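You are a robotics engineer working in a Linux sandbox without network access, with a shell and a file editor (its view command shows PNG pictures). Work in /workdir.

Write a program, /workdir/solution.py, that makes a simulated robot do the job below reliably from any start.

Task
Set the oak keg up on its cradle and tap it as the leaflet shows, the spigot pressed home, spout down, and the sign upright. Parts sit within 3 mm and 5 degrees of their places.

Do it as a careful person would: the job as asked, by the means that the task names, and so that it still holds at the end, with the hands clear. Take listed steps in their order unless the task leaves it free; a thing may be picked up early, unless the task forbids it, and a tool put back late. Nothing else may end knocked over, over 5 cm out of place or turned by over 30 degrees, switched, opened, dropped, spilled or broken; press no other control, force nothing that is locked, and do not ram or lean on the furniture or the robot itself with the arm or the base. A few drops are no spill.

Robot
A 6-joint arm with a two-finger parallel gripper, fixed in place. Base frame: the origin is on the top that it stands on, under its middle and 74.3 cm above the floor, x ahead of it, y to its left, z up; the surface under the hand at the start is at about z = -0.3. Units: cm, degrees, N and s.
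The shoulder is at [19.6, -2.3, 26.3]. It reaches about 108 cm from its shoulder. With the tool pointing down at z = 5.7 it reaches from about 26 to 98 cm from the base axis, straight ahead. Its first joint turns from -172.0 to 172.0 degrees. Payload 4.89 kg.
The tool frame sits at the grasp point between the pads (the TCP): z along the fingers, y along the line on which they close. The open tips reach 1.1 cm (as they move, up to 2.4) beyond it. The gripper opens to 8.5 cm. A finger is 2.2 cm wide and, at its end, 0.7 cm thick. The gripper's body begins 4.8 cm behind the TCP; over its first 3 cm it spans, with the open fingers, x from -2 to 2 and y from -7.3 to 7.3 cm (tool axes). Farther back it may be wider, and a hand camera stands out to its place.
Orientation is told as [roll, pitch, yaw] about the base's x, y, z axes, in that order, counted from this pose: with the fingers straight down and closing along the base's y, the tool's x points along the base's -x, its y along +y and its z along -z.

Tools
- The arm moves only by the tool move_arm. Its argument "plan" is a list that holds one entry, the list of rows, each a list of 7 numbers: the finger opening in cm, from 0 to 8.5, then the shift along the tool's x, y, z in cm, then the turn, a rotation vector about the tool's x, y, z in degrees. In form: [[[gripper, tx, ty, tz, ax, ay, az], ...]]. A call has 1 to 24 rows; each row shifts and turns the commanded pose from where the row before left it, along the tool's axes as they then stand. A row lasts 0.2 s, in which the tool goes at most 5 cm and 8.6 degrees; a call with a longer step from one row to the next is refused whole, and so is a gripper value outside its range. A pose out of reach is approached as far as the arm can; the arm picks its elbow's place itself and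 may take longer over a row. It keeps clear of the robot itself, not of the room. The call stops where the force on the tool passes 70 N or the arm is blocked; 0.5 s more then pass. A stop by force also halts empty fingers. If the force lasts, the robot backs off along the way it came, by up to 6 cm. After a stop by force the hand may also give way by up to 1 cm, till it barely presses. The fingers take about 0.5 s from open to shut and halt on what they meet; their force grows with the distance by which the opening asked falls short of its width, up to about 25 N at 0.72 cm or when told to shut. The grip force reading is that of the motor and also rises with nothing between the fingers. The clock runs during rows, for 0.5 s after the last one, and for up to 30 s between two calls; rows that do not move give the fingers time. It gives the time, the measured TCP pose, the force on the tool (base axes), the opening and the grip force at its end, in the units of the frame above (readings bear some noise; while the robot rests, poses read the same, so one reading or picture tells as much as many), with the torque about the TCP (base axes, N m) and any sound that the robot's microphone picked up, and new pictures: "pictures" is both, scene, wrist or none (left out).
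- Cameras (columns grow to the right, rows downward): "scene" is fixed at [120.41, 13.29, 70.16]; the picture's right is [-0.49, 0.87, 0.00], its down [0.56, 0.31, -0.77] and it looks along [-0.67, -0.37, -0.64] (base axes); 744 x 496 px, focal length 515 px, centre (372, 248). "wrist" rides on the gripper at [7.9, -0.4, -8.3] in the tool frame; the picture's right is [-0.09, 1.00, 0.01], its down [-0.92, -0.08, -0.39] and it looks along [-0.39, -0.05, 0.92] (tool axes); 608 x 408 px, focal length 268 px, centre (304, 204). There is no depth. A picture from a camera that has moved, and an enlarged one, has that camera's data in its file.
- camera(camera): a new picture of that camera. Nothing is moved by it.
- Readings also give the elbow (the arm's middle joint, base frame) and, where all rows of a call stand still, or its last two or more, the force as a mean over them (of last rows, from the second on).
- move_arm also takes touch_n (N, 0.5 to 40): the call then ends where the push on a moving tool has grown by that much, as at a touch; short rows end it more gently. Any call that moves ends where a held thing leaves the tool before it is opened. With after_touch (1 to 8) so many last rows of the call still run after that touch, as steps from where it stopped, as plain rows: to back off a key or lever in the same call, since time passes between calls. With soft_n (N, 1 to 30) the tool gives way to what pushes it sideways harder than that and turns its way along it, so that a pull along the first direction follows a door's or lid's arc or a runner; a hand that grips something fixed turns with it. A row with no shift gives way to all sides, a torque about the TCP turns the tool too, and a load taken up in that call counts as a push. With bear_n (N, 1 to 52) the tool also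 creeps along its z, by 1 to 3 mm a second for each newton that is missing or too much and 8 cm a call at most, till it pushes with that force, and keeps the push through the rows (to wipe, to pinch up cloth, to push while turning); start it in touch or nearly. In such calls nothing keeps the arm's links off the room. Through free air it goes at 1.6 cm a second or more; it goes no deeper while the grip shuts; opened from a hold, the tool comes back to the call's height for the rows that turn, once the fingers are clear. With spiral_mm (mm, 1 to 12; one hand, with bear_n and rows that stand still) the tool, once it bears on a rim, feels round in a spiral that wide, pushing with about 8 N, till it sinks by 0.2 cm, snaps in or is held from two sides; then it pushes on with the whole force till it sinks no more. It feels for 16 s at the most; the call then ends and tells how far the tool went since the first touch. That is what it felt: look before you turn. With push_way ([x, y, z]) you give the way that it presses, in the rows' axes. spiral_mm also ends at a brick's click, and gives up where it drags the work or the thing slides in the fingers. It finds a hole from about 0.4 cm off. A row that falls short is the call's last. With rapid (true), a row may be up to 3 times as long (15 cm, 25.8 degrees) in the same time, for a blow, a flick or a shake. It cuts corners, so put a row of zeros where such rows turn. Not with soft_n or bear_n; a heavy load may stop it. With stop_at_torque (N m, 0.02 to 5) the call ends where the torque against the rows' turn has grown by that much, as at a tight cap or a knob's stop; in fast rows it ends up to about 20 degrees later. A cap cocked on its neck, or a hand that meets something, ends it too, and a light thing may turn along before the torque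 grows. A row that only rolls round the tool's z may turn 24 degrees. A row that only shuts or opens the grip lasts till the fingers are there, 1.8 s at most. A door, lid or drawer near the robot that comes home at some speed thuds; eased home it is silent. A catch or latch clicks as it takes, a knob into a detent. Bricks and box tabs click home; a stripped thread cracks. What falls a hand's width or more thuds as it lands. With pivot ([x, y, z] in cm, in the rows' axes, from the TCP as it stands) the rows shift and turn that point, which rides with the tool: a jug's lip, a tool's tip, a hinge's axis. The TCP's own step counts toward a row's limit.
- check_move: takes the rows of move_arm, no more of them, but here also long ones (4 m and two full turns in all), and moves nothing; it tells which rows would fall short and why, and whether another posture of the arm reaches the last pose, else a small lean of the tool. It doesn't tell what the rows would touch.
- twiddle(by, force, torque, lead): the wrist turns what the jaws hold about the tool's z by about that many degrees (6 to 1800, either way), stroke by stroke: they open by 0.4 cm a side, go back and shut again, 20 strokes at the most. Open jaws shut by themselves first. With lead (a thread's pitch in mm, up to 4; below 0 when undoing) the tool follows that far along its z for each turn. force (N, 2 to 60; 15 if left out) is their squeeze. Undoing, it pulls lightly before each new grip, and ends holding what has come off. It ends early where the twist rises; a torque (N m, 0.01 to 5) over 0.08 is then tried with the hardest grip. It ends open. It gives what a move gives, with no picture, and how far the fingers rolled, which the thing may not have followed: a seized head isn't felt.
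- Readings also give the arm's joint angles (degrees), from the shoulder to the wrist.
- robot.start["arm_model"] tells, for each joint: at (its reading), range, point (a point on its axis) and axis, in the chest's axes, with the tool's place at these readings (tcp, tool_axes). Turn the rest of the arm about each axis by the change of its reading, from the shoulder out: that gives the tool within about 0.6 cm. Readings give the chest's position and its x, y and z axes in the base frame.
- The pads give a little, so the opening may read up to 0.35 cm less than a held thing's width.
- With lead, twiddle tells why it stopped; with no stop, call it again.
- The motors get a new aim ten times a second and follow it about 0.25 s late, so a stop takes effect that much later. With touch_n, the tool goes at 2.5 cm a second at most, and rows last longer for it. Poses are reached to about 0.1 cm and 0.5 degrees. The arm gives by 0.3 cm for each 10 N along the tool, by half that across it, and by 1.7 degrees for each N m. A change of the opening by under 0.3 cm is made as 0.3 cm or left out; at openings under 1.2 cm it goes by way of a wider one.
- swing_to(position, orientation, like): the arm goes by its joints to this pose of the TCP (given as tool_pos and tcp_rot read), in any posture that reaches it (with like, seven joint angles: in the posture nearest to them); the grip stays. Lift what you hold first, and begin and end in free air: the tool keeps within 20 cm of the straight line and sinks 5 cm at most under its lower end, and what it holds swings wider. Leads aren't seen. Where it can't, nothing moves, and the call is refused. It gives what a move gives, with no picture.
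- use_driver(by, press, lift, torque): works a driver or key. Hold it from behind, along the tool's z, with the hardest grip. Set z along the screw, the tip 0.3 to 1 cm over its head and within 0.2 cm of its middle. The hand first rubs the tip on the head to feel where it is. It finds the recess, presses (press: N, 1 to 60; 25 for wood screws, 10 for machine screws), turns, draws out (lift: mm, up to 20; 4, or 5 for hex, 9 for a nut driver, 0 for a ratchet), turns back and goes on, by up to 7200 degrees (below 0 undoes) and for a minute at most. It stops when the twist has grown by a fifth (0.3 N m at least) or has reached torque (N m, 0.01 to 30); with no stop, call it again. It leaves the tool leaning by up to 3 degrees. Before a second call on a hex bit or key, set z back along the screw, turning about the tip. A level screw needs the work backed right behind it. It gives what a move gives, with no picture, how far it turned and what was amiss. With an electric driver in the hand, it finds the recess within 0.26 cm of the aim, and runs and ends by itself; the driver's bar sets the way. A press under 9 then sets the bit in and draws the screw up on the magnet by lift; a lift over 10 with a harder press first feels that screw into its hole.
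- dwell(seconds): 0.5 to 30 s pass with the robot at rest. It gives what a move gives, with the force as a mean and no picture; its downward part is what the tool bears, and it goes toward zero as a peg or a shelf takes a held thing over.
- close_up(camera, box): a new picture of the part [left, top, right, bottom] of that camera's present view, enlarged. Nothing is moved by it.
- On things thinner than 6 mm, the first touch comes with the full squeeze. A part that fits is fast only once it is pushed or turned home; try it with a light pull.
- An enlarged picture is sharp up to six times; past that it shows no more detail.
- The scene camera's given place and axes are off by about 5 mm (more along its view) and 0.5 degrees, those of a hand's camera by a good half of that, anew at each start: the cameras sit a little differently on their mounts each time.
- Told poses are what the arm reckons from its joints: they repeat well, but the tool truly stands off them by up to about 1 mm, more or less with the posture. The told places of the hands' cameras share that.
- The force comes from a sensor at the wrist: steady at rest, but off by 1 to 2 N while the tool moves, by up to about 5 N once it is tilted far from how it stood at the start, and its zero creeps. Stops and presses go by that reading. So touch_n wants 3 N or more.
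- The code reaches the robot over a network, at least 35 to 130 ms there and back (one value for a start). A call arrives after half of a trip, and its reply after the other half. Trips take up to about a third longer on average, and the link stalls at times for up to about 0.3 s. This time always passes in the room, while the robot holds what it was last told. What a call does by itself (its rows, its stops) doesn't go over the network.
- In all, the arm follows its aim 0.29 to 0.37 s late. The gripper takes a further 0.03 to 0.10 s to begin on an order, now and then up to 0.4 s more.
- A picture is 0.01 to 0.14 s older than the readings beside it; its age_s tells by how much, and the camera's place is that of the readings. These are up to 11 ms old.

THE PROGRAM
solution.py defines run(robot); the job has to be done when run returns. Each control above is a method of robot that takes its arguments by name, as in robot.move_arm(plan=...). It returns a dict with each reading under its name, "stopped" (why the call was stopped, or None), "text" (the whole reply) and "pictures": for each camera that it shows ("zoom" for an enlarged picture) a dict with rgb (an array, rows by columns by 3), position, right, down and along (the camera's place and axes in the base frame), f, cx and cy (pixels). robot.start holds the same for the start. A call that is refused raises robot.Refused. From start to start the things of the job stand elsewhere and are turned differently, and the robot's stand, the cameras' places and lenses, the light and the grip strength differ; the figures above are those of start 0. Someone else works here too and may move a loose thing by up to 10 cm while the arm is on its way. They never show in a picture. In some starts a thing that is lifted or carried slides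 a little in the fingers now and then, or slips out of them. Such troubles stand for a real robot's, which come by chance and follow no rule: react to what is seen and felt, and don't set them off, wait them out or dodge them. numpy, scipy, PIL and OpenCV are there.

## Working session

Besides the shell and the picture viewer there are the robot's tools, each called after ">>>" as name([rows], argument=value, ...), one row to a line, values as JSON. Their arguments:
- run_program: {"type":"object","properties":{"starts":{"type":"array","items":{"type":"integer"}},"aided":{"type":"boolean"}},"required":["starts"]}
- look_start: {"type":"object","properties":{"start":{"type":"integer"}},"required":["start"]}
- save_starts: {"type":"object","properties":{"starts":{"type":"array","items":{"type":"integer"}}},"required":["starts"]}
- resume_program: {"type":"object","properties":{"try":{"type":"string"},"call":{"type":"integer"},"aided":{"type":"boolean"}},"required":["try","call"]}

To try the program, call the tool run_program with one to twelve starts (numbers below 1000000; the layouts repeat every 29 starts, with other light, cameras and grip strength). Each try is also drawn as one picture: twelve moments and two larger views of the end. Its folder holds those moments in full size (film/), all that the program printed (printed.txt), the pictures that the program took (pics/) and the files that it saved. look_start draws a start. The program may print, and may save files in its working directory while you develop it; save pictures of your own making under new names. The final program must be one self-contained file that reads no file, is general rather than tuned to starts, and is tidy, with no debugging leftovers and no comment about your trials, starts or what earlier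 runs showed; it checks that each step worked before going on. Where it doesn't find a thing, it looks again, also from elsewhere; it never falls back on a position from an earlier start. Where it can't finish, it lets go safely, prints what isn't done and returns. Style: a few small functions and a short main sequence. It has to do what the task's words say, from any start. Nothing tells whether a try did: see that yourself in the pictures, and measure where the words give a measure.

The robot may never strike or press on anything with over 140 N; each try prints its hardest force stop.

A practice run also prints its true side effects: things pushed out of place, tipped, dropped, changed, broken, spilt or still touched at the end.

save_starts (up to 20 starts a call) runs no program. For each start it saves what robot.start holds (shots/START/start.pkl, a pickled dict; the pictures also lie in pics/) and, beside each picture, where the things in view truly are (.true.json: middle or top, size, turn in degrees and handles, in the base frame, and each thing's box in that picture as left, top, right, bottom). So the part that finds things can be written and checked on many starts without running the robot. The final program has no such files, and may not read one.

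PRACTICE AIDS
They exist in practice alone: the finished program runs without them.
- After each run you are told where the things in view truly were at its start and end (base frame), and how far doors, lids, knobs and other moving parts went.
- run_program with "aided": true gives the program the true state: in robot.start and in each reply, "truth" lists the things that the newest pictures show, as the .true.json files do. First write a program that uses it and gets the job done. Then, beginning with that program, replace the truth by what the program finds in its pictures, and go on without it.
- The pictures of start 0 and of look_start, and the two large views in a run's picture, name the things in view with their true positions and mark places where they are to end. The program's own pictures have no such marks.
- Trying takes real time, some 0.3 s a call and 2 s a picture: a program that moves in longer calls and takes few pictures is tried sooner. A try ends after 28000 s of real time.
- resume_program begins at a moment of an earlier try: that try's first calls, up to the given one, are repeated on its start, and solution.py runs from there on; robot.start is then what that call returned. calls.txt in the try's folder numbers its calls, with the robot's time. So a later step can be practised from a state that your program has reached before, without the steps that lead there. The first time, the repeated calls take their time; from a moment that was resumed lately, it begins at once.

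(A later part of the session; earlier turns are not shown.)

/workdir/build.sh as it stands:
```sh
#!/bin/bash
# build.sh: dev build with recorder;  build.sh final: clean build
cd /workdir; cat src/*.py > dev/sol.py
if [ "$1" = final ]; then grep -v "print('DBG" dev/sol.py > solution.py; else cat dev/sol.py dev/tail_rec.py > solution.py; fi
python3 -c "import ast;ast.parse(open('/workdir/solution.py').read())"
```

```bash
cd /workdir && cat src/50_arm.py src/60_bench.py
```

```text
# ---------------------------------------------------------------- the robot

class Arm:
    """The robot's controls, in poses of the base frame."""

    def __init__(self, robot):
        self.robot, self.reading = robot, robot.start
        self.aim, self.opening, self.heard = self.tool, 8.5, ''
        self.first = {name: View(picture, np.eye(4), Shape()) for name, picture in robot.start['pictures'].items()}
        self.mounts = {name: np.eye(4) for name in self.first}          # how the cameras sit off their told poses
        self.lens = inv(self.tool) @ self.first['wrist'].told

    @property
    def tool(self):
        roll, pitch, yaw = self.reading['tcp_rot']
        return shift(*self.reading['tool_pos']) @ turn(z=yaw) @ turn(y=pitch) @ turn(x=roll) @ DOWN

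    @property
    def joints(self):
        return joints_for(self.aim, 1 if self.reading['joint angles'][5] > 0 else -1)

    @property
    def width(self):
        return float(np.clip(self.reading['width'], 0, 8.5))

    @property
    def force(self):
        return np.array(self.reading.get('mean force', self.reading['wrist_force']))

    def follow(self, poses, **options):
        """Go through the poses; tell why the robot stopped, if it did."""
        for first in range(0, len(poses), 24):
            way = [self.aim] + poses[first:first + 24]
            self.reading = self.robot.move_arm(plan=self.plan(way), **options)
            self.heard += str(self.reading.get('heard', ''))
            self.aim = way[-1]
            if self.reading['stopped']:
                passed = [pose for a, b in zip(way, way[1:]) for pose in [a] + straight(a, b, 0.04, 0.3)]
                self.aim = min(passed, key=lambda pose: norm((pose - self.tool) * [5, 5, 5, 1]))
            miss = offset(self.aim, self.tool)
            if 'bear_n' in options or norm(self.force) < 7 and (norm(miss[:3]) > 0.35 or norm(miss[3:]) > 1.5):
                self.aim = self.tool
            elif norm(self.force) < 7 and norm((way[0] - way[-1])[:3, 3]) > 3:
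                self.aim = self.aim @ nudge(0.3 * miss)
            if self.reading['stopped']:
                break
        return self.reading['stopped']

    def plan(self, way):
        return [[[float(self.opening), *offset(a, b).tolist()] for a, b in zip(way, way[1:])]]

    def slide_to(self, pose, step=3.0, **options):
        return self.follow(straight(self.aim, pose, step), **options)

    def settle_at(self, pose):
        """Come as near to a pose close by as the arm's smallest steps allow."""
        for _ in range(3):
            miss = (offset(self.tool, pose).reshape(2, 3) @ self.tool[:3, :3].T)
            miss *= np.abs(miss) > [[0.065], [0.3]]
            if miss.any():
                self.follow([self.aim @ nudge(0.7 * (miss @ self.tool[:3, :3]).ravel())])

    def feel(self, *steps):
        """Make small steps, rest, and tell the force."""
        poses = [shift(*way) @ self.aim for way in np.cumsum([np.zeros(3), *steps], axis=0)]
        self.follow(poses[1:] + poses[-1:] * 6)
        return self.force

    def set_opening(self, opening):
        self.opening = float(np.clip(opening, 0, 8.5))
        self.follow([self.aim])

    def allows(self, poses):
        """Whether the robot would go through the poses without meeting itself."""
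        way = [self.aim] + poses[::-1][::len(poses) // 24 + 1][::-1]
        return 'would fall short' not in self.robot.check_move(plan=self.plan(way))

    def view(self, picture, camera='wrist'):
        hand = hand_shape(round(self.width, 1)).moved(self.tool)
        return View(picture, self.mounts[camera], hand if camera == 'wrist' else hand + arm_shape(self.joints))

    def look(self, points=None, camera='wrist'):
        """A view, enlarged round the points where there are any."""
        if points is not None:
            whole = self.first[camera]
            pose = (self.tool @ self.lens if camera == 'wrist' else whole.told) @ self.mounts[camera]
            pixels = np.clip(whole.project(apply(whole.told @ inv(pose), points)), 0, whole.size)
            half = whole.size * np.clip(0.6 * ((np.ptp(pixels, axis=0) + 10) / whole.size).max(), 1 / 12, 1 / 2)
            middle = np.clip((pixels.min(0) + pixels.max(0)) / 2, half, whole.size - half)
            if half[0] < 0.45 * whole.size[0]:
                box = np.r_[middle - half, middle + half].round().astype(int).tolist()
                return self.view(self.robot.close_up(camera=camera, box=box)['pictures']['zoom'], camera)
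        return self.view(self.robot.camera(camera=camera)['pictures'][camera], camera)


# ---------------------------------------------------------------- knowing the bench

UP = np.array([0.0, 0.0, 1.0])
RESTING = [0.3, 0.3, 0.1, 1, 1, 4]          # spreads for a thing on a known level surface,
FREE = [0.3, 0.3, 0.3, 3, 3, 3]             # for one that may lie any way,
UNMOVED = [0.2, 0.2, 0.03, 0.3, 0.3, 2]     # for one that has been measured,
FITTED = [0.1, 0.1, 0.05, 1, 1, 1]          # for one that sits in its place,
IN_HAND = [0.1, 0.04, 0.1, 0.7, 2, 0.7]     # and, in the axes of the tool, for one between the pads
TIGHT = 20                                  # the push beyond which a fit counts as tight
HOVER = 2.2                                 # how far before its place a carried thing halts
TALLEST = 27                                # the height of the leaflet on its easel
BENCH_HALF, WALL_Y = (64, 42), 39           # the bench round the board, and where the wall's sills begin


def slanted(azimuth, slant):
    return (turn(z=azimuth) @ turn(y=slant))[:3, 2]


class Bench:
    """Where everything is, and moves of the arm among it."""

    def __init__(self, robot):
        self.arm = Arm(robot)
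        self.things, self.held, self.hold, self.held_width = [], None, None, 0
        self.scale = 0.965          # the kit's size against its models
        self.scene_doubt = 1.0      # how far off the scene camera's views may be
        self.headroom = TALLEST      # how tall the things may be that are not yet found

    @property
    def board(self):
        return self.things[0]

    @property
    def top(self):
        """The frame on the bench's top under the board."""
        return self.on_board(z=-BOARD_THICKNESS)

    @property
    def level(self):
        return self.board.pose[2, 3] - BOARD_THICKNESS * self.scale if self.things else 0

    def on_board(self, x=0.0, y=0.0, z=0.0):
        return self.board.pose @ scaled(shift(x, y, z), self.scale)

    def spot(self, pose, *how):
        """The place for a thing at a fixed pose, reached from above."""
        return Place(self.board, inv(self.board.pose) @ pose, *how)

    def named(self, name):
        return [thing for thing in self.things if thing.name == name]

    def holder_seats(self, thing):
        """The thing's pose in its holder, if it has one."""
        name, seat = KINDS[thing.name].holder or (None, None)
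        return [holder.pose @ scaled(seat, self.scale) for holder in self.named(name) if holder.known]

    def riders(self, base):
        """The things that are fitted on a part, and those on them."""
        on_it = [thing for thing in self.things if thing.fitted and thing.place.base is base and base.grips]
        return [one for thing in on_it for one in [thing] + self.riders(thing)]

    def over_board(self, thing):
        return self.board.body.gap(thing.body.corners * [1, 1, 0] + self.board.middle * UP, 1) < 0

    def loose(self):
        return [thing for thing in self.things if thing.grips and thing.known and not thing.fitted]

    def bodies(self, *but):
        """The things that stand about; one that is missed counts where it was till it has been sought."""
        but += self.held, *self.riders(self.held)
        there = [thing for thing in self.things if thing.pose is not None and not thing.sought and thing not in but]
        return sum((thing.body for thing in there), MOUNTING)

    def obstacles(self, *but):
        top = block((-200, 200), (-200, 200), (-10, self.headroom))
        if not self.things:
            return MOUNTING + top
        return self.bodies(*but) + (top + block((-200, 200), (WALL_Y, 200), (0, 150))).moved(self.top)

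    def room(self):
        """A function that tells the clearance of the robot and of what it holds; low over the bench it counts less."""
        obstacles = self.obstacles()
        load = apply(self.hold, self.held.shape.skin) if self.held else np.array([[0, 0, 2.0]])
        opening = self.arm.width if self.held else max(self.arm.width, self.arm.opening)
        return lambda joints: min(clearance(joints, opening, obstacles, load),
                                  1.2 + 0.18 * (apply(tool_at(joints), load)[:, 2].min() - self.level))

    def travel(self, tool, posture=1, tries=3):
        """Go to a tool pose by a clear way, halting where the wrist has to have turned over; tell whether it got there."""
        arm = self.arm
        turning = posture * arm.joints[4] < 0
        for way in itertools.islice(routes(arm.joints, joints_for(tool, posture), self.room()), 5):
            poses = [tool_at(joints) for joints in way if not turning or posture * joints[4] < 20]
            if arm.allows(poses):
                stopped = arm.follow(poses)
                self.check_hold()
                if stopped:
                    raise Trouble(f'the arm was stopped: {stopped}')
                return not turning or tries > 0 and self.travel(tool, posture, tries - 1)
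        return False

    def keep_above(self, headroom):
        """Rise over things up to that height, wherever they may be, and stay there from now on."""
        rise = self.level + headroom + 6 - self.arm.aim[2, 3]
        if rise > 0 and not self.travel(shift(z=rise) @ self.arm.aim):
            self.face(55 * slanted(heading(self.arm.aim[:3, 3]), 90), distance=headroom + 18)
        self.headroom = headroom

    def check_hold(self):
        """Notice when the fingers have closed further than the held thing lets them."""
        if self.held and self.arm.width < self.held_width - 0.45:
            thing, self.held = self.held, None
            below = shift(*self.arm.tool[:2, 3], self.level) @ thing.rests[0] @ inv(thing.pose)
            for one in self.riders(thing) + [thing]:
                one.pose, one.known, one.fitted = below @ one.pose, False, False
            raise Trouble(f'the {thing.name} has slipped out')

    def face(self, point, side=UP, distance=25.0, roll=None, screen=Shape()):
        """Bring the hand camera to where it sees the point from about that side; tell whether it got there."""
        now, options = self.arm.joints, []
        leans = [(0, 0)] + [(azimuth, lean) for lean in (18, 36, 54) for azimuth in range(0, 360, 30)]
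        for (azimuth, lean), yaw, aside in itertools.product(leans, range(0, 360, 30), (4, 20)):
            tool = turn(*np.cross(UP, slanted(azimuth, 90)) * lean) @ turn(z=yaw) @ DOWN
            sight = (tool @ turn(y=-aside))[:3, 2]
            for far in (1, 1.3) if angle(-sight, side) < 45 else ():
                pose = shift(*(point - far * distance * sight - apply(tool, self.arm.lens[:3, 3]))) @ tool
                joints = joints_for(pose)
                if leeway(joints).min() > 0:
                    cost = angle(-sight, side) + 0.15 * lean + 50 * (far - 1) + 0.08 * np.abs(joints - now).sum()
                    options.append((cost + (0 if roll is None else 0.4 * abs(joints[5] - roll)), pose))
        room = self.room()
        poses = (pose for _, pose in sorted(options, key=lambda option: option[0])
                 if not screen.hides((pose @ self.arm.lens)[:3, 3], point[None])[0] and room(joints_for(pose)) > 2)
        return any(self.travel(pose) for pose in itertools.islice(poses, 8))
```

```bash
cd /workdir && cat src/70_finding.py src/75_planning.py
```

```text
# ---------------------------------------------------------------- finding things

# From where the board is measured: azimuth from the robot's side, slant, height, and roll of the wrist.
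HIGH_STATIONS = [(0, 0, 42, 0), (0, 0, 42, 120), (100, 35, 42, 90), (0, 40, 42, 0), (-100, 35, 42, -90), (180, 20, 42, -120)]
LOW_STATIONS = [(0, 15, 22, -100), (0, 0, 22, 60)]


def sight_board(bench, views, near=None):
    """The board's pose in the views, wherever it is or near a pose, and its agreement."""
    shape = KINDS['board'].shape.moved(scale=bench.scale)
    if near is None:
        found = Relief(views, shift(45), 60, 100, 0.5).candidates(shape, shift(z=1), range(0, 360, 3), 4)
    else:
        relief = Relief(views, near, 20, 22, 0.25)
        found = [one for z in np.arange(-4, 4.1, 0.5) for one in relief.candidates(shape, shift(z=z), (-2, -1, 0, 1, 2), 1)]
    spread, reach = ([1, 1, 0.5, 0.1, 0.1, 2], 0.8) if near is None else ([1, 1, 1, 1, 1, 1], 0.4)
    fits = [fit_pose(shape, views, pose, spread, reach) for _, pose in sorted(found, key=lambda one: -one[0])[:4]]
    return max(fits, key=lambda fit: fit[1], default=(None, 0))


def levelled(pose, z=None):
    return shift(*pose[:2, 3], pose[2, 3] if z is None else z) @ turn(z=heading(pose[:3, 0]))


def find_board(bench):
    """The board's rough pose, proposed by the scene camera or else by the hand camera, and confirmed from above."""
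    def outlooks():
        yield [bench.arm.look(camera='scene')]
        for azimuth in 0, -45, 45, -90, 90:
            if bench.face(SHOULDER * [1, 1, 0] + 55 * slanted(azimuth, 90), distance=55):
                yield [bench.arm.look()]
                yield [bench.arm.look(camera='scene')]

    for views in outlooks():
        pose, agreed = sight_board(bench, views)
        if agreed > 0.3 and bench.face(levelled(pose, 1)[:3, 3], distance=43):
            pose, agreed = sight_board(bench, [bench.arm.look()], levelled(pose, 1))
            if agreed > 0.55:
                return levelled(pose, 1)
    raise Trouble('the board was not found')


def calibrate(bench, stations, earlier=()):
    """Measure the board's pose, the kit's size and how the hand camera sits; return the sightings of the board."""
    rough, arm, sightings = bench.board.pose, bench.arm, list(earlier)
    corners = grid((-11, 11), (-15, 10), [0]).reshape(-1, 3)
    middle, front = apply(rough, corners.mean(0)), heading(SHOULDER - rough[:3, 3])
    for azimuth, slant, height, roll in stations:
        if bench.face(middle, slanted(front + azimuth, slant), height / np.cos(np.radians(slant)), roll):
            view = arm.look(apply(rough, corners))
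            pose, agreed = sight_board(bench, [view], rough)
            if agreed > 0.55:
                sightings.append((view, apply(inv(view.pose) @ pose, corners * bench.scale)))
    if len(sightings) < 4:
        raise Trouble('the board could not be measured')

    def misses(x):
        board = apply(rough @ shift(*x[:3]) @ turn(z=x[3]), corners * (bench.scale + x[4]))
        pairs = [(apply(inv(view.told @ nudge(x[5:])), board), seen) for view, seen in sightings]
        angles = np.ravel([a[:, :2] / a[:, 2:] - b[:, :2] / b[:, 2:] for a, b in pairs])
        return np.r_[angles / 0.001, x[5:] / 0.5]

    x = least_squares(misses, np.zeros(11), loss='soft_l1').x
    print('DBG calib', len(sightings), x.round(3), np.abs(misses(x)).max(), bench.scale + x[4])
    bench.scale += x[4]
    bench.things[0] = Thing('board', bench.scale, rough @ shift(*x[:3]) @ turn(z=x[3]))
    arm.mounts['wrist'] = nudge(x[5:])
    return sightings


def calibrate_scene(bench, views):
    """Measure how the scene camera sits, by its views of the board."""
    pose, _ = sight_board(bench, views, bench.board.pose)
    pose, agreed = fit_pose(bench.board.shape, views, bench.board.pose if pose is None else pose, [0.5] * 6, 0.3,
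                            bench.bodies(bench.board))
    print('DBG scene', offset(bench.board.pose, pose).round(2), agreed, offset(views[0].told, bench.board.pose @ inv(pose) @ views[0].told).round(2))
    if agreed > DOUBTFUL:
        bench.arm.mounts['scene'] = inv(views[0].told) @ bench.board.pose @ inv(pose) @ views[0].told
        bench.scene_doubt = 0.12


def fly_over(bench, side=UP):
    """Views of the whole bench."""
    spots = [(x, y) for y, xs in ((-14, (-44, -22, 0, 22, 44)), (14, (44, 22, 0, -22, -44))) for x in xs]
    views = []
    for x, y in spots:
        spot = bench.top @ shift(x, y)
        if bench.face(spot[:3, 3], side, 43 / side[2]):
            views += [bench.arm.look(), bench.arm.look(apply(spot, circle(14, 0).edges[:, :3]))]
    return views


def sharpest(views, point, screen, count=6):
    seeing = [view for view in views if view.sees(point[None], screen)[0]]
    return sorted(seeing, key=lambda view: norm(view.pose[:3, 3] - point) / view.focal)[:count]


def proposals(bench, thing, relief, rests):
    """Poses at which the relief's views seem to show the thing, with their merits, the best first."""
    supports = [other for other in bench.things if other.floors and other.known]
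    floors = [(0, ~relief.footprint(sum((support.body for support in supports), Shape())))]
    floors += [(z, relief.footprint(support.body)) for support in supports for z in support.floors if thing.grips]
    step = min(15, np.degrees(2.2 * relief.pitch / thing.shape.radius))
    found = [(0.4, pose) for pose in bench.holder_seats(thing)]
    for (z, where), rest in itertools.product(floors, rests):
        if where.any() and (rest[2, 2] > 0.99 or z in (0, bench.board.floors[-1])):
            yaws = np.arange(0, (thing.repeat or 1) if abs(rest[2, 2]) > 0.99 else 360, step)
            found += relief.candidates(thing.shape, shift(z=z) @ rest, yaws, 25, where)
    screen, others, tried, fits = bench.bodies(thing), bench.bodies(thing, *supports), [], []
    for score, pose in sorted(found, key=lambda one: -one[0]):
        new = all(norm(pose - other) > 0.7 for other in tried)
        if new and len(tried) < 6 + 2 * len(rests) and others.gap(apply(pose, thing.shape.skin), 1) > -0.35:
            tried.append(pose)
            views = sharpest(relief.views, apply(pose, thing.shape.middle), others)
            pose, agreed = fit_pose(thing.shape, views, pose, RESTING, 0.4, screen)
            fits.append((score * agreed ** 2, pose))
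    return sorted(fits, key=lambda fit: -fit[0])


def close_ups(bench, things):
    """A view of each thing from where the camera is; over the board, they are set right by the board's edges."""
    board, views = bench.board, [bench.arm.look(thing.body.corners) for thing in things]
    pose, agreed = board.pose, 0
    if bench.over_board(things[0]):
        pose, agreed = fit_pose(board.shape, [bench.arm.look(board.body.corners)], board.pose, [0.07, 0.07, 0.03, 0, 0, 0.1],
                                0.25, bench.bodies(board))
        print('DBG   register', offset(board.pose, pose).round(2), round(agreed, 2))
    for view in views:
        view.pose, view.doubt = board.pose @ inv(pose) @ view.pose if agreed > LIKELY else view.pose, 0.06
    return views


def look_closely(bench, things):
    """Give each of the things its views from two sides of the first, other ones each time."""
    first, seen = things[0], []
    front, heights = heading(SHOULDER - first.middle) + 35 * first.looks, first.body.corners[:, 2]
    crown = np.r_[first.middle[:2], heights.max() - 0.3 * np.ptp(heights)]
    screen = bench.bodies(first, *bench.riders(first))
    for azimuth in 50, -50, 140, -140:
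        if len(seen) < 2 and bench.face(crown, slanted(front + azimuth, 38), 19 + first.shape.radius, screen=screen):
            seen.append(close_ups(bench, things))
    for number, thing in enumerate(things):
        thing.views = [views[number] for views in seen]


def inspect(bench, thing, others=(), needed=LIKELY):
    """Measure a thing's pose from close by, and check on that occasion that other things have stayed put."""
    look_closely(bench, [thing, *others])
    for other in others:
        pose, agreed = fit_pose(other.shape, other.views, other.pose, FITTED, 0.3, bench.bodies(other))
        print('DBG   also', other.name, offset(other.pose, pose).round(2), round(agreed, 2))
        other.known = agreed > DOUBTFUL and norm(apply(pose - other.pose, other.shape.middle)) < 0.25
        other.pose = pose if other.known and agreed > SURE else other.pose
    pose, agreed = refit(thing.shape, thing.views, thing.pose, FREE, bench.bodies(thing))
    print('DBG   seen', thing.name, offset(thing.pose, pose).round(2), round(agreed, 2))
    thing.known = agreed > needed
    thing.pose, thing.looks = (pose, 0) if thing.known else (thing.pose, thing.looks + 1)
    return thing.known


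def find_tap_hole(bench, keg):
    """Turn the keg's pose end for end if the tap hole is in its other head."""
    hole = TAP_HOLE.moved(scale=bench.scale)

    def shows(pose):
        if pose[2, 1] > 0.7 or not bench.face(apply(pose, hole.middle), UP - pose[:3, 1], 26):
            return 0.3
        view = bench.arm.look(apply(pose, hole.corners))
        return refit(hole, [view], pose, [0.1, 0.1, 0.1, 0, 0, 0], bench.bodies(keg))[1]

    agreed = shows(keg.pose)
    print('DBG tap hole', agreed)
    if agreed < DOUBTFUL and shows(keg.pose @ turn(z=180)) > agreed + 0.1:
        keg.pose = keg.pose @ turn(z=180)


def find_top_edge(sign):
    """Note the lettering of the standing sign; later, turn its pose over if the lettering is upside down."""
    middle = shift(*sign.shape.middle)
    view = min(sign.views, key=lambda view: abs(abs(angle(view.pose[:3, 3] - sign.middle, sign.pose[:3, 1]) - 90) - 90))
    side = np.sign((view.pose[:3, 3] - sign.middle) @ sign.pose[:3, 1])
    points = grid(side * np.linspace(-2.4, 2.4, 48), [0.3 * side], np.linspace(-1.5, 1.5, 30))[:, 0]
    letters = cv2.blur(read(view.tones, view.project(apply(sign.pose @ middle, points))).sum(2), (3, 3))
    if sign.lettering is None:
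        sign.lettering = letters - letters[::-1, ::-1]
    if (letters * sign.lettering).sum() < 0:
        sign.pose = sign.pose @ middle @ turn(y=180) @ inv(middle)


def find(bench, thing, relief, rests):
    """Go through the proposals for a thing till a close look confirms one; those at one spot share that look."""
    last, seen = thing.pose, []
    found = proposals(bench, thing, relief, rests)
    left = [pose for merit, pose in found[:8] if merit > max(0.03, 0.4 * found[0][0])]
    for _ in range(4):
        if left and all(agreed < SURE for agreed, *_ in seen):
            thing.pose = left[0]
            look_closely(bench, [thing])
            aside = [norm(apply(pose - thing.pose, thing.shape.middle)) > 2 for pose in left]
            for guess in itertools.compress(left, np.logical_not(aside)):
                pose, agreed = fit_pose(thing.shape, thing.views, guess, RESTING, 0.4, bench.bodies(thing))
                if abs(apply(pose - guess, thing.shape.middle)[2]) < 0.6:
                    seen.append((agreed - 0.03 * (tilt(pose) > 20), pose, thing.views))
                    print('DBG found', thing.name, np.round([m for m, _ in found[:4]], 2), round(agreed, 2), apply(pose, thing.shape.middle).round(2), round(tilt(pose), 1))
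            left = list(itertools.compress(left, aside))
    agreed, pose, thing.views = max(seen, key=lambda one: one[0], default=(0, None, []))
    thing.known = agreed > LIKELY
    thing.pose = pose if thing.known else last
    if thing.known and thing.name == 'keg':
        find_tap_hole(bench, thing)
    if thing.known and thing.name == 'sign':
        find_top_edge(thing)
    if thing.known and any(norm(apply(seat - pose, thing.shape.middle)) < 0.6 for seat in bench.holder_seats(thing)):
        thing.home = thing.pose
    return thing.known


def look_around(bench, point, first):
    """Views of the bench round a point, from above and from three sides."""
    spot, views = shift(*point[:2], bench.level), []
    for side in [UP] + [slanted(first + azimuth, 28) for azimuth in (0, 120, 240)]:
        if bench.face(spot[:3, 3], side, 38):
            views += [bench.arm.look(), bench.arm.look(apply(spot, circle(12, 0).edges[:, :3]))]
    return views


def relief_of(bench, views, pitch, patch=None):
    """The relief of the whole bench or of a patch of it."""
    screen = bench.bodies(*[thing for thing in bench.things if thing.floors]) + TRUNK
    if patch is None:
        return Relief(views, bench.top, *BENCH_HALF, pitch, screen)
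    return Relief(views, shift(*patch[:2], bench.level), 24, 24, pitch, screen)


def new_reliefs(bench, pitch, near=None):
    """Reliefs from new views, round a point and all over the bench, from ever other sides."""
    front = heading(-bench.top[:3, 1])
    for azimuth in 0, 70, -70:
        if near is not None:
            yield relief_of(bench, look_around(bench, near, front + azimuth), pitch, near)
        yield relief_of(bench, fly_over(bench, slanted(front + azimuth, 25)), pitch)


def find_again(bench, thing, rests, searches=6):
    """Search for a thing where it was last, round there, and all over the bench; tell whether it was found."""
    headroom, near = bench.headroom, None if thing.pose is None else thing.middle

    def still_there():
        return near is not None and inspect(bench, thing, needed=LIKELY + 0.07)

    try:
        bench.keep_above(max(headroom, np.ptp(thing.shape.corners[:, 2]) + 1.5))
        reliefs = itertools.islice(new_reliefs(bench, 0.4 if thing.name == 'keg' else 0.2, near), searches)
        return still_there() or any(find(bench, thing, relief, rests) or still_there() for relief in reliefs)
    finally:
        bench.headroom = headroom


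def find_leaflet(bench, relief):
    """The leaflet, which is the tallest thing on the bench and has a size of its own."""
    for relief in itertools.chain([relief], new_reliefs(bench, 0.4)):
        found = [(merit, size, pose) for size in (0.94, 0.965, 0.99)
                 for merit, pose in proposals(bench, Thing('leaflet', size), relief, [np.eye(4)])]
        merit, size, pose = max(found, key=lambda one: one[0], default=(0, 0, None))
        print('DBG leaflet', np.round(sorted(-one[0] for one in found)[:8], 3), size, Thing('leaflet', size, pose).middle.round(1))
        if merit > 0.04:
            return Thing('leaflet', size, pose)
    raise GiveUp('the leaflet was not found')


def survey(bench):
    """Find everything on the bench: first the board, then what is tall, then the rest."""
    bench.keep_above(TALLEST)
    bench.things = [Thing('board', bench.scale, find_board(bench))]
    sightings = calibrate(bench, HIGH_STATIONS)
    views = fly_over(bench)
    from_afar = bench.arm.look(bench.board.body.corners, 'scene')
    relief = relief_of(bench, views, 0.4)
    bench.things.append(find_leaflet(bench, relief))
    bench.headroom, keg, on_chock = 16, Thing('keg', bench.scale), [shift(z=CHOCK_Z * bench.scale)]
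    bench.things.append(keg)
    if not find(bench, keg, relief, on_chock) and not find_again(bench, keg, on_chock):
        raise GiveUp('the keg was not found')
    bench.things.append(Thing('chock', bench.scale, levelled(keg.pose, bench.level)))
    bench.headroom, keg.home = 8, keg.pose
    views += [view for view, _ in calibrate(bench, LOW_STATIONS, sightings)]
    for view in views:
        view.pose = view.told @ bench.arm.mounts['wrist']
    for names in ('rack', 'stand', 'rail', 'rail', 'saddle', 'saddle', 'spigot'), ('dish', 'bung', 'peg', 'sign', 'handle'):
        relief = relief_of(bench, views, 0.2)
        for name in names:
            bench.things.append(Thing(name, bench.scale))
            find(bench, bench.things[-1], relief, bench.things[-1].rests[:1])
    calibrate_scene(bench, [from_afar, bench.arm.look(bench.board.body.corners, 'scene')])
    bench.headroom = 0


# ---------------------------------------------------------------- choosing grips

@dataclass(eq=False)
class Hold:
    """A thing's pose in the tool frame, by one of its grips."""
    pose: np.ndarray
    grip: Grip
    cost: float


@dataclass
class Stance:
    """How the hand stands at a thing, where it waits open before or after, and where it holds the thing clear."""
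    tool: np.ndarray
    posture: int
    opening: float
    away: np.ndarray
    hover: np.ndarray
    cost: float


@lru_cache(maxsize=None)
def holds(thing):
    """All ways to hold a thing, the best first: in the middle of the pads, by their ends, or by their corners."""
    found = []
    for grip, lean, flip in itertools.product(thing.grips, range(-170, 181, 10), (0, 180) if thing.repeat == 360 else (0,)):
        facing = grip.frame @ turn(z=flip) @ DOWN @ turn(y=lean)
        slant = min(180 - tilt(facing), 70)
        for aside, depth, cost in [(0, grip.depth, 0), (0, 0.35, 20), (0, 0.15, 45), (-0.7, 0.38, 35), (0.7, 0.38, 35),
                                   (-0.9, 0.1, 70), (0.9, 0.1, 70)]:
            tool = facing @ shift(aside, 0, depth - tip_reach(grip.width))
            found.append(Hold(inv(tool), grip, grip.cost + cost + 0.3 * slant + 0.01 * slant ** 2))
    return sorted(found, key=lambda hold: hold.cost)


@lru_cache(maxsize=None)
def only_pads_touch(thing, hold):
    hand, skin = hand_shape(round(hold.grip.width + 0.25, 1)), apply(hold.pose, thing.shape.skin)
    return hand.gap(skin, 1) > 0.05 and hand.gap(skin * [1, 0, 1] - [0, 0, 0.5], 1) > 0.05


def strain(tool, posture):
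    """What it costs to be near the joints' limits; infinite beyond them."""
    free = leeway(joints_for(tool, posture))
    return 2 * np.maximum(15 - free, 0).sum() + 60 * (posture < 0) if free.min() > 0 else np.inf


def stance(tool, posture, width, place, obstacles, least):
    """The stance for a tool pose at a place, or None where there is no room."""
    def room(pose, opening, most=3.0):
        return clearance(joints_for(pose, posture), opening, obstacles, most=most)

    shut = room(tool, width, 0.7)
    outs = [aside * np.cross(UP, place.way) - (place.entry + HOVER) * place.way for aside in (0, 4, -4) if shut > least]
    hover = next((shift(*out) @ tool for out in outs if room(shift(*out) @ tool, width, 0.7) > least), None)
    for spare in (2.0, 1.2, 0.7) if hover is not None else ():
        opening = min(width + spare, 8.5)
        there = min(shut, room(tool, opening, 0.7))
        for back in (-tool[:3, 2], UP, 0.6 * (UP - tool[:3, 2])) if there > least else ():
            away = shift(*5 * back) @ tool
            if all(room(pose, opening, 0.7) > min(there, 0.6) - 0.05 for pose in straight(tool, away, 1.3)):
                cost = strain(tool, posture) + 10 * (2 - spare) + 20 * (0.7 - there) + 5 * (3 - room(away, opening))
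                return Stance(tool, posture, opening, away, hover, cost)
    return None


def stance_at(bench, thing, place, hold, width, obstacles, least=0.07):
    """The best stance for a thing that is held so at a place, or None."""
    tools = thing.likenesses(place.goal) @ inv(hold)
    lowest = (tools[:, 2, :3] @ hand_shape(round(width, 1)).corners.T).min(1) + tools[:, 2, 3] - bench.level
    postures = (1, -1) if norm(place.goal[:2, 3] - SHOULDER[:2]) < 40 else (1,)
    options = itertools.product(tools[(tools[:, 2, 2] < 0.1) & (lowest > least)], postures)
    best = None
    for tool, posture in sorted(options, key=lambda option: strain(*option)):
        if strain(tool, posture) + 3 < (best.cost if best else np.inf):
            found = stance(tool, posture, width, place, obstacles, least)
            best = found if found and (not best or found.cost < best.cost) else best
    return best


def stops(bench, thing):
    """Places to put a thing down meanwhile: in its holder, or any way up on the roomiest spot near by."""
    others = bench.bodies(thing) + block((-11, 11), (-22, 10), (0, 15)).moved(bench.top)

    def merit(spot):
        reach = norm(spot[:2] - SHOULDER[:2])
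        room = others.gap(spot + np.outer([0.2, 6, 12], UP), 16)
        return room - 0.06 * norm(spot - thing.middle) - 0.5 * max(abs(reach - 60) - 12, 0)

    spots = grid(np.arange(-48, 49, 3), np.arange(-18, 19, 3), [0]).reshape(-1, 3)
    spot = bench.top @ shift(*max(spots, key=lambda spot: merit(apply(bench.top, spot))))
    holder = [] if thing.home is None else [bench.spot(thing.home, 1.6, 6)]
    return holder + [bench.spot(spot @ turn(z=yaw) @ rest) for rest in thing.rests[not KINDS[thing.name].stands:]
                     for yaw in range(0, (thing.repeat or 1) if abs(rest[2, 2]) > 0.99 else 360, 90)]


class Planner:
    """Chooses how to take one thing from where it lies to a place."""

    def __init__(self, bench, thing):
        self.bench, self.thing, self.stances = bench, thing, {}
        self.obstacles = bench.obstacles(thing, *bench.riders(thing))
        self.riders = sum((rider.body for rider in bench.riders(thing)), Shape())
        self.here = bench.spot(thing.pose, 1)

    def stance(self, place, hold):
        if (id(place), hold) not in self.stances:
            obstacles = self.obstacles + self.riders if place is self.here else self.obstacles
            found = stance_at(self.bench, self.thing, place, hold.pose, hold.grip.width, obstacles)
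            far = place is self.here and norm(self.thing.middle[:2] - SHOULDER[:2]) > 85
            self.stances[id(place), hold] = found or far and self.twisted_stance(hold)
        return self.stances[id(place), hold]

    def twisted_stance(self, hold):
        """A stance at a thing that cannot be reached squarely: the closing fingers turn it on the bench."""
        thing = self.thing
        pivot = shift(*(thing.pose @ hold.grip.frame)[:3, 3])
        for twist in 15, -15, 25, -25, 35, -35:
            place = self.bench.spot(pivot @ turn(z=twist) @ inv(pivot) @ thing.pose, 1)
            found = stance_at(self.bench, thing, place, hold.pose, min(hold.grip.width + 4, 8), self.obstacles + thing.body)
            if found and self.bench.bodies(thing).gap(apply(place.goal, thing.shape.skin), 1) > 0.5:
                found.cost += 20 + 2 * abs(twist)
                return found
        return None

    def suits(self, hold, *places):
        places = sorted(places, key=lambda place: abs(place.goal[2, 2]))        # lying things leave the fewest choices
        return only_pads_touch(self.thing, hold) and all(self.stance(place, hold) for place in places)

    def shared_hold(self, a, b):
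        """The best hold that suits both places, or None."""
        best, least = None, np.inf
        for hold in holds(self.thing):
            if hold.cost + 10 < least and self.suits(hold, a, b):
                cost = hold.cost + self.stance(a, hold).cost + self.stance(b, hold).cost
                best, least = (hold, cost) if cost < least else (best, least)
        return best

    def next_move(self, places):
        """The hold, the stance to take it, and one of the places or else a stop on the way there; or None."""
        meanwhile = stops(self.bench, self.thing)
        for _ in range(4) if self.shared_hold(self.here, self.here) else ():
            for place in places:
                hold = self.shared_hold(self.here, place)
                if hold:
                    return hold, self.stance(self.here, hold), place
            places = [stop for stop in meanwhile if any(self.shared_hold(place, stop) for place in places)]
        return None
```

```bash
cd /workdir && cat src/80_handling.py src/90_main.py
```

```text
# ---------------------------------------------------------------- handling things

def notice_moved(bench, view, thing):
    """Mark the loose things round a thing that the view should show and doesn't."""
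    for other in bench.loose():
        screen = bench.bodies(other)
        if 0 < norm(other.middle - thing.middle) < 22 and view.sees(other.body.corners, screen).mean() > 0.7:
            other.known = fit_pose(other.shape, [view], other.pose, RESTING, 0.3, screen)[1] > 0.3 / max(thing.tries, 1) ** 0.5
            print('DBG   neighbour', other.name, round(fit_pose(other.shape, [view], other.pose, RESTING, 0.3, screen)[1], 2))
            if not other.known:
                raise Trouble(f'the {other.name} is not where it was')


def grasp(bench, thing, hold, take):
    """Shut the fingers on a thing, after a last look at it from close by."""
    arm, planned = bench.arm, thing.pose
    arm.opening = take.opening
    if not bench.travel(take.away, take.posture):
        raise Trouble(f'there is no way to the {thing.name}')
    notice_moved(bench, arm.look(), thing)
    pose, agreed = refit(thing.shape, [arm.look(thing.body.corners)], planned, UNMOVED, bench.bodies(thing))
    print('DBG before', thing.name, offset(planned, pose).round(2), round(agreed, 2), 'lean', round(180 - tilt(take.tool)), 'cost', round(hold.cost), round(take.cost))
    if agreed < DOUBTFUL or norm(apply(pose - planned, thing.shape.corners), axis=1).max() > 0.5:
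        thing.pose, thing.known = pose if agreed > SURE else planned, False
        raise Trouble(f'the {thing.name} is not where it was')
    tool = pose @ inv(planned) @ take.tool
    touched = arm.slide_to(tool, 0.5, touch_n=5)
    if not touched or norm((tool - arm.tool)[:3, 3]) < 0.25:
        arm.set_opening(0)
    print('DBG grip', arm.width, round(hold.grip.width, 2), arm.force, touched)
    if abs(arm.width - hold.grip.width) > 0.35:
        arm.set_opening(take.opening)
        arm.slide_to(take.away, 1.5)
        thing.known = False
        raise Trouble(f'the fingers did not get the {thing.name}')
    held = inv(arm.tool) @ tool @ hold.pose
    bench.held, bench.hold, bench.held_width = thing, shift(y=-(held @ hold.grip.frame)[1, 3]) @ held, arm.width


def measure_hold(bench, view):
    """Correct how the thing sits in the hand, by the hand camera's view and one from the scene camera."""
    thing, tool = bench.held, bench.arm.tool
    from_afar = bench.arm.look(apply(tool @ bench.hold, thing.shape.corners), 'scene')
    from_afar.doubt = bench.scene_doubt
    pose, both = refit(thing.shape, [view, from_afar], tool @ bench.hold, IN_HAND, bench.bodies(), tool)
    agreed = max(both, agreement(thing.shape, [view], [pose], bench.bodies()))
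    print('DBG hold', (offset(tool @ bench.hold, pose)).round(2), round(both, 2), round(agreement(thing.shape, [view], [pose], bench.bodies()), 2))
    if agreed < DOUBTFUL:
        raise Trouble(f'the {thing.name} does not sit in the hand as it should')
    bench.hold = inv(tool) @ pose


def lift(bench):
    arm = bench.arm
    arm.slide_to(shift(z=1 + HOVER) @ arm.aim, 0.7)
    bench.check_hold()
    measure_hold(bench, arm.look(apply(arm.tool @ bench.hold, bench.held.shape.corners)))


def carry(bench, place):
    """Bring the held thing close to a place; return the stance there, or None where there is no way."""
    there = stance_at(bench, bench.held, place, bench.hold, bench.arm.width, bench.obstacles(), -0.1)
    return there if there and bench.travel(there.hover, there.posture) else None


def line_up(bench, place, gap):
    """See the held thing and its place in one picture, and bring it to the gap before the place; return the goal."""
    arm, thing, base = bench.arm, bench.held, place.base
    view = arm.look(np.r_[apply(arm.tool @ bench.hold, thing.shape.corners), apply(place.goal, thing.shape.corners)])
    measure_hold(bench, view)
    screen = bench.bodies(base) + thing.shape.moved(arm.tool @ bench.hold)
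    mark = place.mark.moved(scale=bench.scale) if place.mark else base.shape
    pose, agreed = fit_pose(mark, [view], base.pose, [0.06, 0.06, 0.05, 0.1, 0.1, 0.2], 0.2, screen)
    print('DBG base', offset(base.pose, pose).round(2), round(agreed, 2))
    goal = thing.likeness(pose @ place.seat, arm.tool @ bench.hold)
    if clearance(joints_for(goal @ inv(bench.hold), np.sign(arm.joints[4])), arm.width, bench.obstacles()) < -0.25:
        raise Trouble(f'the {thing.name} has slid too far in the fingers')
    tool = shift(*-(place.entry + gap) * place.way) @ goal @ inv(bench.hold)
    if not arm.slide_to(tool, 0.5, touch_n=4) and gap < 0.5:
        arm.settle_at(tool)
    bench.check_hold()
    print('DBG over', offset(goal, arm.tool @ bench.hold).round(2), arm.force)
    return goal


def missing(bench, place, goal):
    """How far the held thing has yet to go in."""
    return (goal - bench.arm.tool @ bench.hold)[:3, 3] @ place.way


def lower_in(bench, place, goal):
    """Lower the thing till it touches, and feel round for the opening if that is early; tell whether it is in."""
    arm = bench.arm
    for _ in range(2):
        if missing(bench, place, goal) > 0.12 and -arm.force @ place.way < 3:
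            arm.slide_to(shift(*(missing(bench, place, goal) + 0.5) * place.way) @ arm.aim, 0.15, touch_n=4)
            print('DBG down', offset(goal, arm.tool @ bench.hold).round(2), arm.force)
    if missing(bench, place, goal) > 0.3 and place.push:
        arm.follow([arm.aim] * 2, bear_n=place.push, spiral_mm=3, push_way=(place.way @ arm.aim[:3, :3]).tolist())
        print('DBG spiral', offset(goal, arm.tool @ bench.hold).round(2), arm.force)
    return missing(bench, place, goal) < 0.35 or not place.entry


def feel_in(bench, place, goal):
    """Enter in small steps, dodging the rim, till the thing snaps in or bears on its seat; tell whether it is in."""
    arm, way = bench.arm, place.way
    rim = place.entry - 0.15 if place.push > TIGHT else 0.35
    zero, dodge, jams, arm.heard = arm.feel(), [], 0, ''
    for _ in range(35):
        force = arm.feel(*dodge, 0.2 * way) - zero
        bench.check_hold()
        against, left = -force @ way, missing(bench, place, goal)
        aside = force + against * way
        jammed = against > 1.3 and left > rim
        jams += jammed
        print('DBG step', offset(goal, arm.tool @ bench.hold).round(2)[:3], (force @ goal[:3, :3]).round(1), 'JAM' * int(jammed))
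        if 'snap' in arm.heard or against > place.push and not jammed or left < (-1.0 if place.mark else -0.4):
            return 'snap' in arm.heard or not place.mark
        if jams > 5:
            break
        dodge = [-0.2 * way, 0.07 * aside / norm(aside)] if jammed else []
    return False


def draw_keg_home(bench, place):
    """The push on the spigot slides the keg along its cradle: draw it back by the spigot."""
    for _ in range(2):
        back = missing(bench, place, place.base.place.goal @ place.seat) - 0.05
        if back < -0.06:
            print('DBG pull', back)
            bench.arm.feel(back * place.way)


def insert(bench, place):
    """Set the held thing into its place, aiming anew where it does not go in."""
    arm, enter = bench.arm, lower_in if place.base is bench.board else feel_in
    for _ in range(3 if place.base is bench.board else 1):
        line_up(bench, place, 0.7)
        clear = arm.aim
        entered = enter(bench, place, line_up(bench, place, 0.3))
        bench.check_hold()
        if entered:
            return
        arm.slide_to(shift(*-1.5 * place.way) @ clear, 0.5)
    place.base.known = place.base is bench.board
    raise Trouble(f'the {bench.held.name} did not go in')


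def release(bench, there):
    """Ease the push, let go and draw back."""
    arm, thing = bench.arm, bench.held
    if norm(arm.force) > 7:
        arm.follow([arm.tool] * 2)
    for one in bench.riders(thing) + [thing]:
        one.pose = arm.tool @ bench.hold @ inv(thing.pose) @ one.pose
    bench.held = None
    arm.set_opening(there.opening)
    arm.slide_to(arm.aim @ inv(there.tool) @ there.away, 1.5)


def put(bench, places):
    """Carry the held thing to the first of the places that can be reached, set it in, and see how it sits."""
    thing, keg = bench.held, bench.named('keg')[0]
    for place in places:
        there = carry(bench, place)
        if there:
            insert(bench, place)
            if place.mark:
                draw_keg_home(bench, place)
            release(bench, there)
            inspect(bench, thing, bench.riders(thing) if place.base is bench.board else dict.fromkeys([keg, place.base]))
            print('DBG inspected', thing.name, offset(thing.likeness(place.goal, thing.pose), thing.pose).round(2))
            return
    raise Trouble(f'there is no way to put the {thing.name} there')


def press_home(bench, thing):
    """Press a tight part that has stuck short of its seat with the shut fingers."""
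    arm = bench.arm
    on_top = shift(z=thing.shape.corners[:, 2].max() + tip_reach(0)) @ DOWN
    there = stance_at(bench, thing, Place(thing, np.eye(4)), inv(on_top), 0, bench.obstacles(thing))
    arm.opening = 0
    if not there or not bench.travel(there.hover, there.posture):
        raise Trouble(f'there is no way to press the {thing.name}')
    arm.slide_to(there.tool, 0.3, touch_n=4)
    arm.follow([arm.aim] * 12, bear_n=48)
    arm.slide_to(there.away, 1.0)
    inspect(bench, thing, [thing.place.base])


def move(bench, thing, places):
    """Take a thing to one of the places or one stop nearer to them; tell whether there is a grip for that."""
    plan = Planner(bench, thing).next_move(places)
    if plan:
        hold, take, place = plan
        hold.cost += 15         # a further try will differ
        grasp(bench, thing, hold, take)
        lift(bench)
        put(bench, [place])
    return bool(plan)


# ---------------------------------------------------------------- the job

# The leaflet's steps: part, what it goes on, its seat there, how far it enters, the push, the way in.
STEPS = [('rail', 'board', shift(-RAIL_X, 0, -SLOT_DEPTH) @ turn(z=90), SLOT_DEPTH, 10),
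         ('rail', 'board', shift(RAIL_X, 0, -SLOT_DEPTH) @ turn(z=90), SLOT_DEPTH, 10),
         ('saddle', 'board', shift(0, SADDLE_Y, SADDLE_Z), 1.4, 10),
         ('saddle', 'board', shift(0, -SADDLE_Y, SADDLE_Z), 1.4, 10),
         ('dish', 'board', shift(0, TAP_Y, -SLOT_DEPTH), SLOT_DEPTH, 8),
         ('keg', 'board', shift(z=KEG_Z), 1.5, 0),
         ('spigot', 'keg', shift(0, HEAD_Y - 3.95, TAP_Z), 1.9, 15, (0, 1, 0), TAP_HOLE),
         ('handle', 'spigot', shift(z=1.2 - 1.77), 1.8, 1.3),
         ('bung', 'keg', shift(z=NECK_TOP - 1), 1.0, 30),
         ('peg', 'bung', shift(z=1.0), 1.6, 25),
         ('sign', 'board', shift(*SIGN_AT, -SLOT_DEPTH), SLOT_DEPTH, 8)]


def assign_places(bench):
    """The parts in the leaflet's order, each with its place."""
    parts = []
    for name, base, seat, entry, *how in STEPS:
        parts.append(next(thing for thing in bench.named(name) if thing not in parts))
        parts[-1].place = Place(bench.named(base)[0], scaled(seat, bench.scale), entry * bench.scale, *how)
    return parts


def sits(part, strictly=False):
    if not part.known:
        return False
    middle, corner, turned = part.place.miss(part)
    return corner < 0.28 and turned < 4 if strictly else middle < 0.3 and turned < 5


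def recover(bench):
    """Put down what is still in the hand, and find what is lost."""
    if bench.held:
        put(bench, stops(bench, bench.held))
    for thing in bench.things:
        thing.sought = not thing.known and (thing.sought or not find_again(bench, thing, thing.rests, searches=2))


def advance(bench, part):
    """Bring a part nearer to being fitted, or move a thing that is in its way."""
    place = part.place
    if not part.known and not find_again(bench, part, part.rests):
        raise GiveUp(f'the {part.name} was not found')
    part.sought = False
    if place.push > TIGHT and place.miss(part)[0] < place.entry - 0.15:
        return press_home(bench, part)
    others = [thing for thing in bench.loose() if thing is not part]
    near = [thing for thing in others if thing.body.gap(np.array([part.middle, place.goal[:3, 3]]), 9) < 9]
    for thing in [thing for thing in others if bench.over_board(thing) and not thing.tries] + [part] + near:
        if move(bench, thing, [place] if thing is part else stops(bench, thing)):
            return None
    raise GiveUp(f'no grip takes the {part.name} to its place')


def assemble(bench, parts):
    """Work at the first part that does not sit in its place, till all do."""
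    for _ in range(50):
        try:
            recover(bench)
            for part in parts:
                part.fitted = sits(part, part.tries < 3 and (not part.fitted or part.name == 'keg'))
            part = next((part for part in parts if not part.fitted), None)
            if part is None:
                return
            part.tries += 1
            if part.tries > 12:
                raise GiveUp(f'the {part.name} could not be fitted')
            advance(bench, part)
        except Trouble as trouble:
            print(trouble)


def review(bench):
    """Look once more at all that lies open to view; the cradle is as right as the keg on it."""
    keg, dish, spigot, handle, bung, peg = (bench.named(name)[0] for name in 'keg dish spigot handle bung peg'.split())
    inspect(bench, keg, [bung, peg])
    inspect(bench, handle, [spigot, dish])


def insist(step, bench):
    """Repeat a step, a few times at most, till it meets no trouble."""
    for _ in range(3):
        try:
            return step(bench)
        except Trouble as trouble:
            print(trouble)
    raise GiveUp('the trouble does not end')


def stand_back(bench):
    """Set down what is still in the hand, let go, and rise clear of everything."""
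    arm = bench.arm
    if bench.held:
        with suppress(Trouble):
            put(bench, stops(bench, bench.held))
    if bench.held:
        arm.slide_to(shift(z=bench.level - arm.aim[2, 3]) @ arm.aim, 0.5, touch_n=5)
        arm.set_opening(arm.width + 1.5)
        bench.held = None
    with suppress(Trouble):
        bench.keep_above(TALLEST)


def run(robot):
    bench = Bench(robot)
    try:
        insist(survey, bench)
        parts = assign_places(bench)
        assemble(bench, parts)
        insist(review, bench)
        assemble(bench, parts)
    except (GiveUp, robot.Refused) as reason:
        print(reason)
    stand_back(bench)
    for part in bench.things: part.place and part.known and print('DBG final', part.name, np.round(part.place.miss(part), 2), part.known)
    undone = Counter(step[0] for step in STEPS) - Counter(thing.name for thing in bench.things if thing.fitted)
    print('Not fitted: ' + ', '.join(undone.elements()) if undone else 'The keg is set up and tapped.')
```

```bash
cd /workdir && ./build.sh && ls; cat dev/tail_rec.py; cat L S P; cat dev/calls.py; ls runs 2>/dev/null | tail -20
```

```text
L
P
S
build.sh
dev
pics
runs
shots
solution.py
src
src_v1
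src_v2
src_v3
start0
tmp


# ---- dev recorder
import pickle as _pk, time as _tm, traceback as _tb, os as _os
_run = run
class _Rec:
    def __init__(s, robot):
        s._r = robot; s.start = robot.start; s.Refused = robot.Refused; s.n = 0
        if s.start['time_s'] > 0: s.start = dict(_pk.load(open('/workdir/shots/0/start.pkl', 'rb')), time_s=s.start['time_s'])
        s.f = open('rec.pkl', 'wb'); _pk.dump(robot.start, s.f); s.busy = 0
    def __getattr__(s, name):
        def call(**kw):
            t = _tm.time(); r = getattr(s._r, name)(**kw); s.n += 1; s.busy += _tm.time() - t
            q = dict(r); q['pictures'] = {k: dict(p, rgb=cv2.imencode('.png', p['rgb'])[1]) for k, p in r.get('pictures', {}).items()}
            _pk.dump((name, kw, q), s.f)
            if r.get('stopped') and 'as much as was asked' not in r['stopped']: print(f'  STOP {r["stopped"]}')
            for k in r:
                if 'sound' in k or 'heard' in k: print(f'  SOUND {k}: {r[k]}')
            return r
        return call
_print = print
_rec = None
def print(*a):
    with open('log.txt', 'a') as f: _print(f'[{_rec.n if _rec else 0}]', *a, file=f)
    if not str(a[0]).startswith(('DBG', '  ')): _print(*a)
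def run(robot):
    global _rec
    np.set_printoptions(precision=3, suppress=True, linewidth=200); cv2.setNumThreads(1)
    _rec = _Rec(robot); t = _tm.time()
    try: _run(_rec)
    except _Done: pass
    except Exception: print(_tb.format_exc())
    print('real %.0f s, robot %.0f s, cpu %.0f' % (_tm.time() - t, _rec.busy, _tm.process_time())); _rec.f.close()

# ---- dev: state dumps and resume
import json as _js
_cfg = _js.load(open('/workdir/dev/cfg.json'))
def _dump(bench, tag):
    a = bench.arm; r = a.robot; a.robot = None
    import sys; sys.modules.setdefault(Bench.__module__, type(sys)('m')).__dict__.update({k: globals()[k] for k in ('Bench', 'Arm', 'Thing', 'Shape', 'View', 'Grip', 'Place')})
    _pk.dump(bench, open(f'state_{_rec.n}_{tag}.pkl', 'wb')); a.robot = r
_survey, _advance = survey, advance
def survey(bench):
    if _rec.start['time_s'] > 0:
        import sys; sys.modules.setdefault(Bench.__module__, type(sys)('m')).__dict__.update({k: globals()[k] for k in ('Bench', 'Arm', 'Thing', 'Shape', 'View', 'Grip', 'Place')})
        bench.__dict__.update(_pk.load(open(_cfg['state'], 'rb')).__dict__); bench.arm.robot = _rec; bench.arm.heard = ''
        _rec.n = int(_cfg['state'].split('_')[-2])
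        for t in bench.things:
            if t.name != 'leaflet': t.__dict__.update({k: v for k, v in Thing(t.name, bench.scale).__dict__.items() if k not in t.__dict__ or k in ('shape', 'grips', 'rests')})
    else:
        _survey(bench)
class _Done(BaseException): pass
def advance(bench, part):
    for t in bench.things: t.views = []
    _dump(bench, part.name)
    if part.name == _cfg.get('stop') or _rec.n > _cfg.get('most', 900): raise _Done()
    print('DBG ====', part.name, part.known and np.round(part.place.miss(part), 2))
    _advance(bench, part)
if _cfg.get('patch'): exec(open(_cfg['patch']).read())
#!/bin/bash
# L [run-glob]: show a log (default newest)
d=$(ls -dt /workdir/runs/${1:-}* | head -1); sed 's/DBG //; s/  */ /g; s/\[ /[/g; s/ \]/]/g' $d/log.txt | cut -c1-${W:-140}
#!/bin/bash
# S runprefix: short summary of each log
for d in $(ls -d /workdir/runs/${1}*); do echo "## $(basename $d)"; python3 - $d <<'P'
import sys,re
out=[]; fs=[]; hs=[]
for l in open(sys.argv[1]+'/log.txt'):
    l=re.sub(r'  +',' ',l.rstrip()).replace('[ ','[').replace(' ]',']'); m=re.match(r'\[(\d+)\] (.*)',l)
    if not m: out.append(l[:150]); continue
    n,t=m.groups()
    if t.startswith('DBG found'): w=re.match(r'DBG found (\w+) \[(\S+).*?\] (\S+)',t); fs.append(f'{w[1][:3]}{w[3][1:]}')
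    elif t.startswith('DBG hold'): hs.append(float(t.split()[-2]))
    elif t.startswith('DBG ===='): w=t.split(); out.append(f'{n}:{w[2]}' + (t[t.index('['):] if '[' in t and float(w[3][1:])<2 else ''))
    elif t.startswith('DBG final'):
        v=list(map(float,t[t.index('[')+1:t.index(']')].split()))
        if v[0]>0.15 or v[2]>2.5 or 'False' in t: out.append(t[4:])
    elif 'JAM' in t: out.append('J')
    elif t.startswith('DBG spiral'): out.append('spiral')
    elif t.startswith('DBG pull'): out.append('pull'+t[8:14])
    elif 'SOUND' in t: out.append('<'+t.split(': ')[1]+'>')
    elif 'STOP' in t:
        if 'sank' not in t: out.append(f'\n  {n} '+t[:70])
    elif not t.startswith('DBG'): out.append(f'\n  {n} '+t[:150])
print(' '.join(fs),'| hold min',min(hs,default=0)); print(' '.join(out))
P
done
#!/bin/bash
OMP_NUM_THREADS=1 PYTHONPATH=$PYTHONPATH:/workdir/dev exec timeout ${T:-560} python3 "$@"
# calls.py run n0 n1 [thing...]: calls with readings and truth changes
from st import *
run=sorted(glob.glob(f'/workdir/runs/{sys.argv[1]}'))[-1].split('/')[-1]
st,calls=load(run); last={}; base=int(__import__('os').environ.get('B',0))
for n,(nm,kw,r) in enumerate(calls,1+base):
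    show=int(sys.argv[2])<=n<=int(sys.argv[3])
    if show and nm not in('camera','close_up') and not __import__('os').environ.get('Q'):
        if nm=='check_move':
            if 'every' not in r['text']: print(n,nm,r['text'][:200])
        else: print(n,nm,len(kw.get('plan',[[]])[0]),{k:v for k,v in kw.items() if k not in('plan','position','orientation','like','push_way')},np.delete(r['joint angles'],2).round(),r['tool_pos'],'F',r['wrist_force'],'w',r['width'],(r['stopped'] or '')[:60],r.get('heard',''))
    T=r.get('truth') or []
    T=T if isinstance(T,list) else sum([v['things'] if isinstance(v,dict) else v for v in T.values()],[])
    for t in T:
        if any(w in t['name'] for w in sys.argv[4:]):
            s=f"{t['centre']} yaw {t['yaw']} tilt {t['tilt']}"; L=last.setdefault(t['name'],[])
            if s not in L[-(2 if 'cradle' in t['name'] else 1):]:
                L.append(s)
                if show: print('    ',n,t['name'],s)
019_start8
020_start0
020_start10
020_start8
021_start1
021_start10
021_start2
021_start8
022_start3
022_start4
022_start5
022_start6
022_start8
022_start9
023_start4
024_start6
025_start4
026_start6
027_start6
028_start6
```

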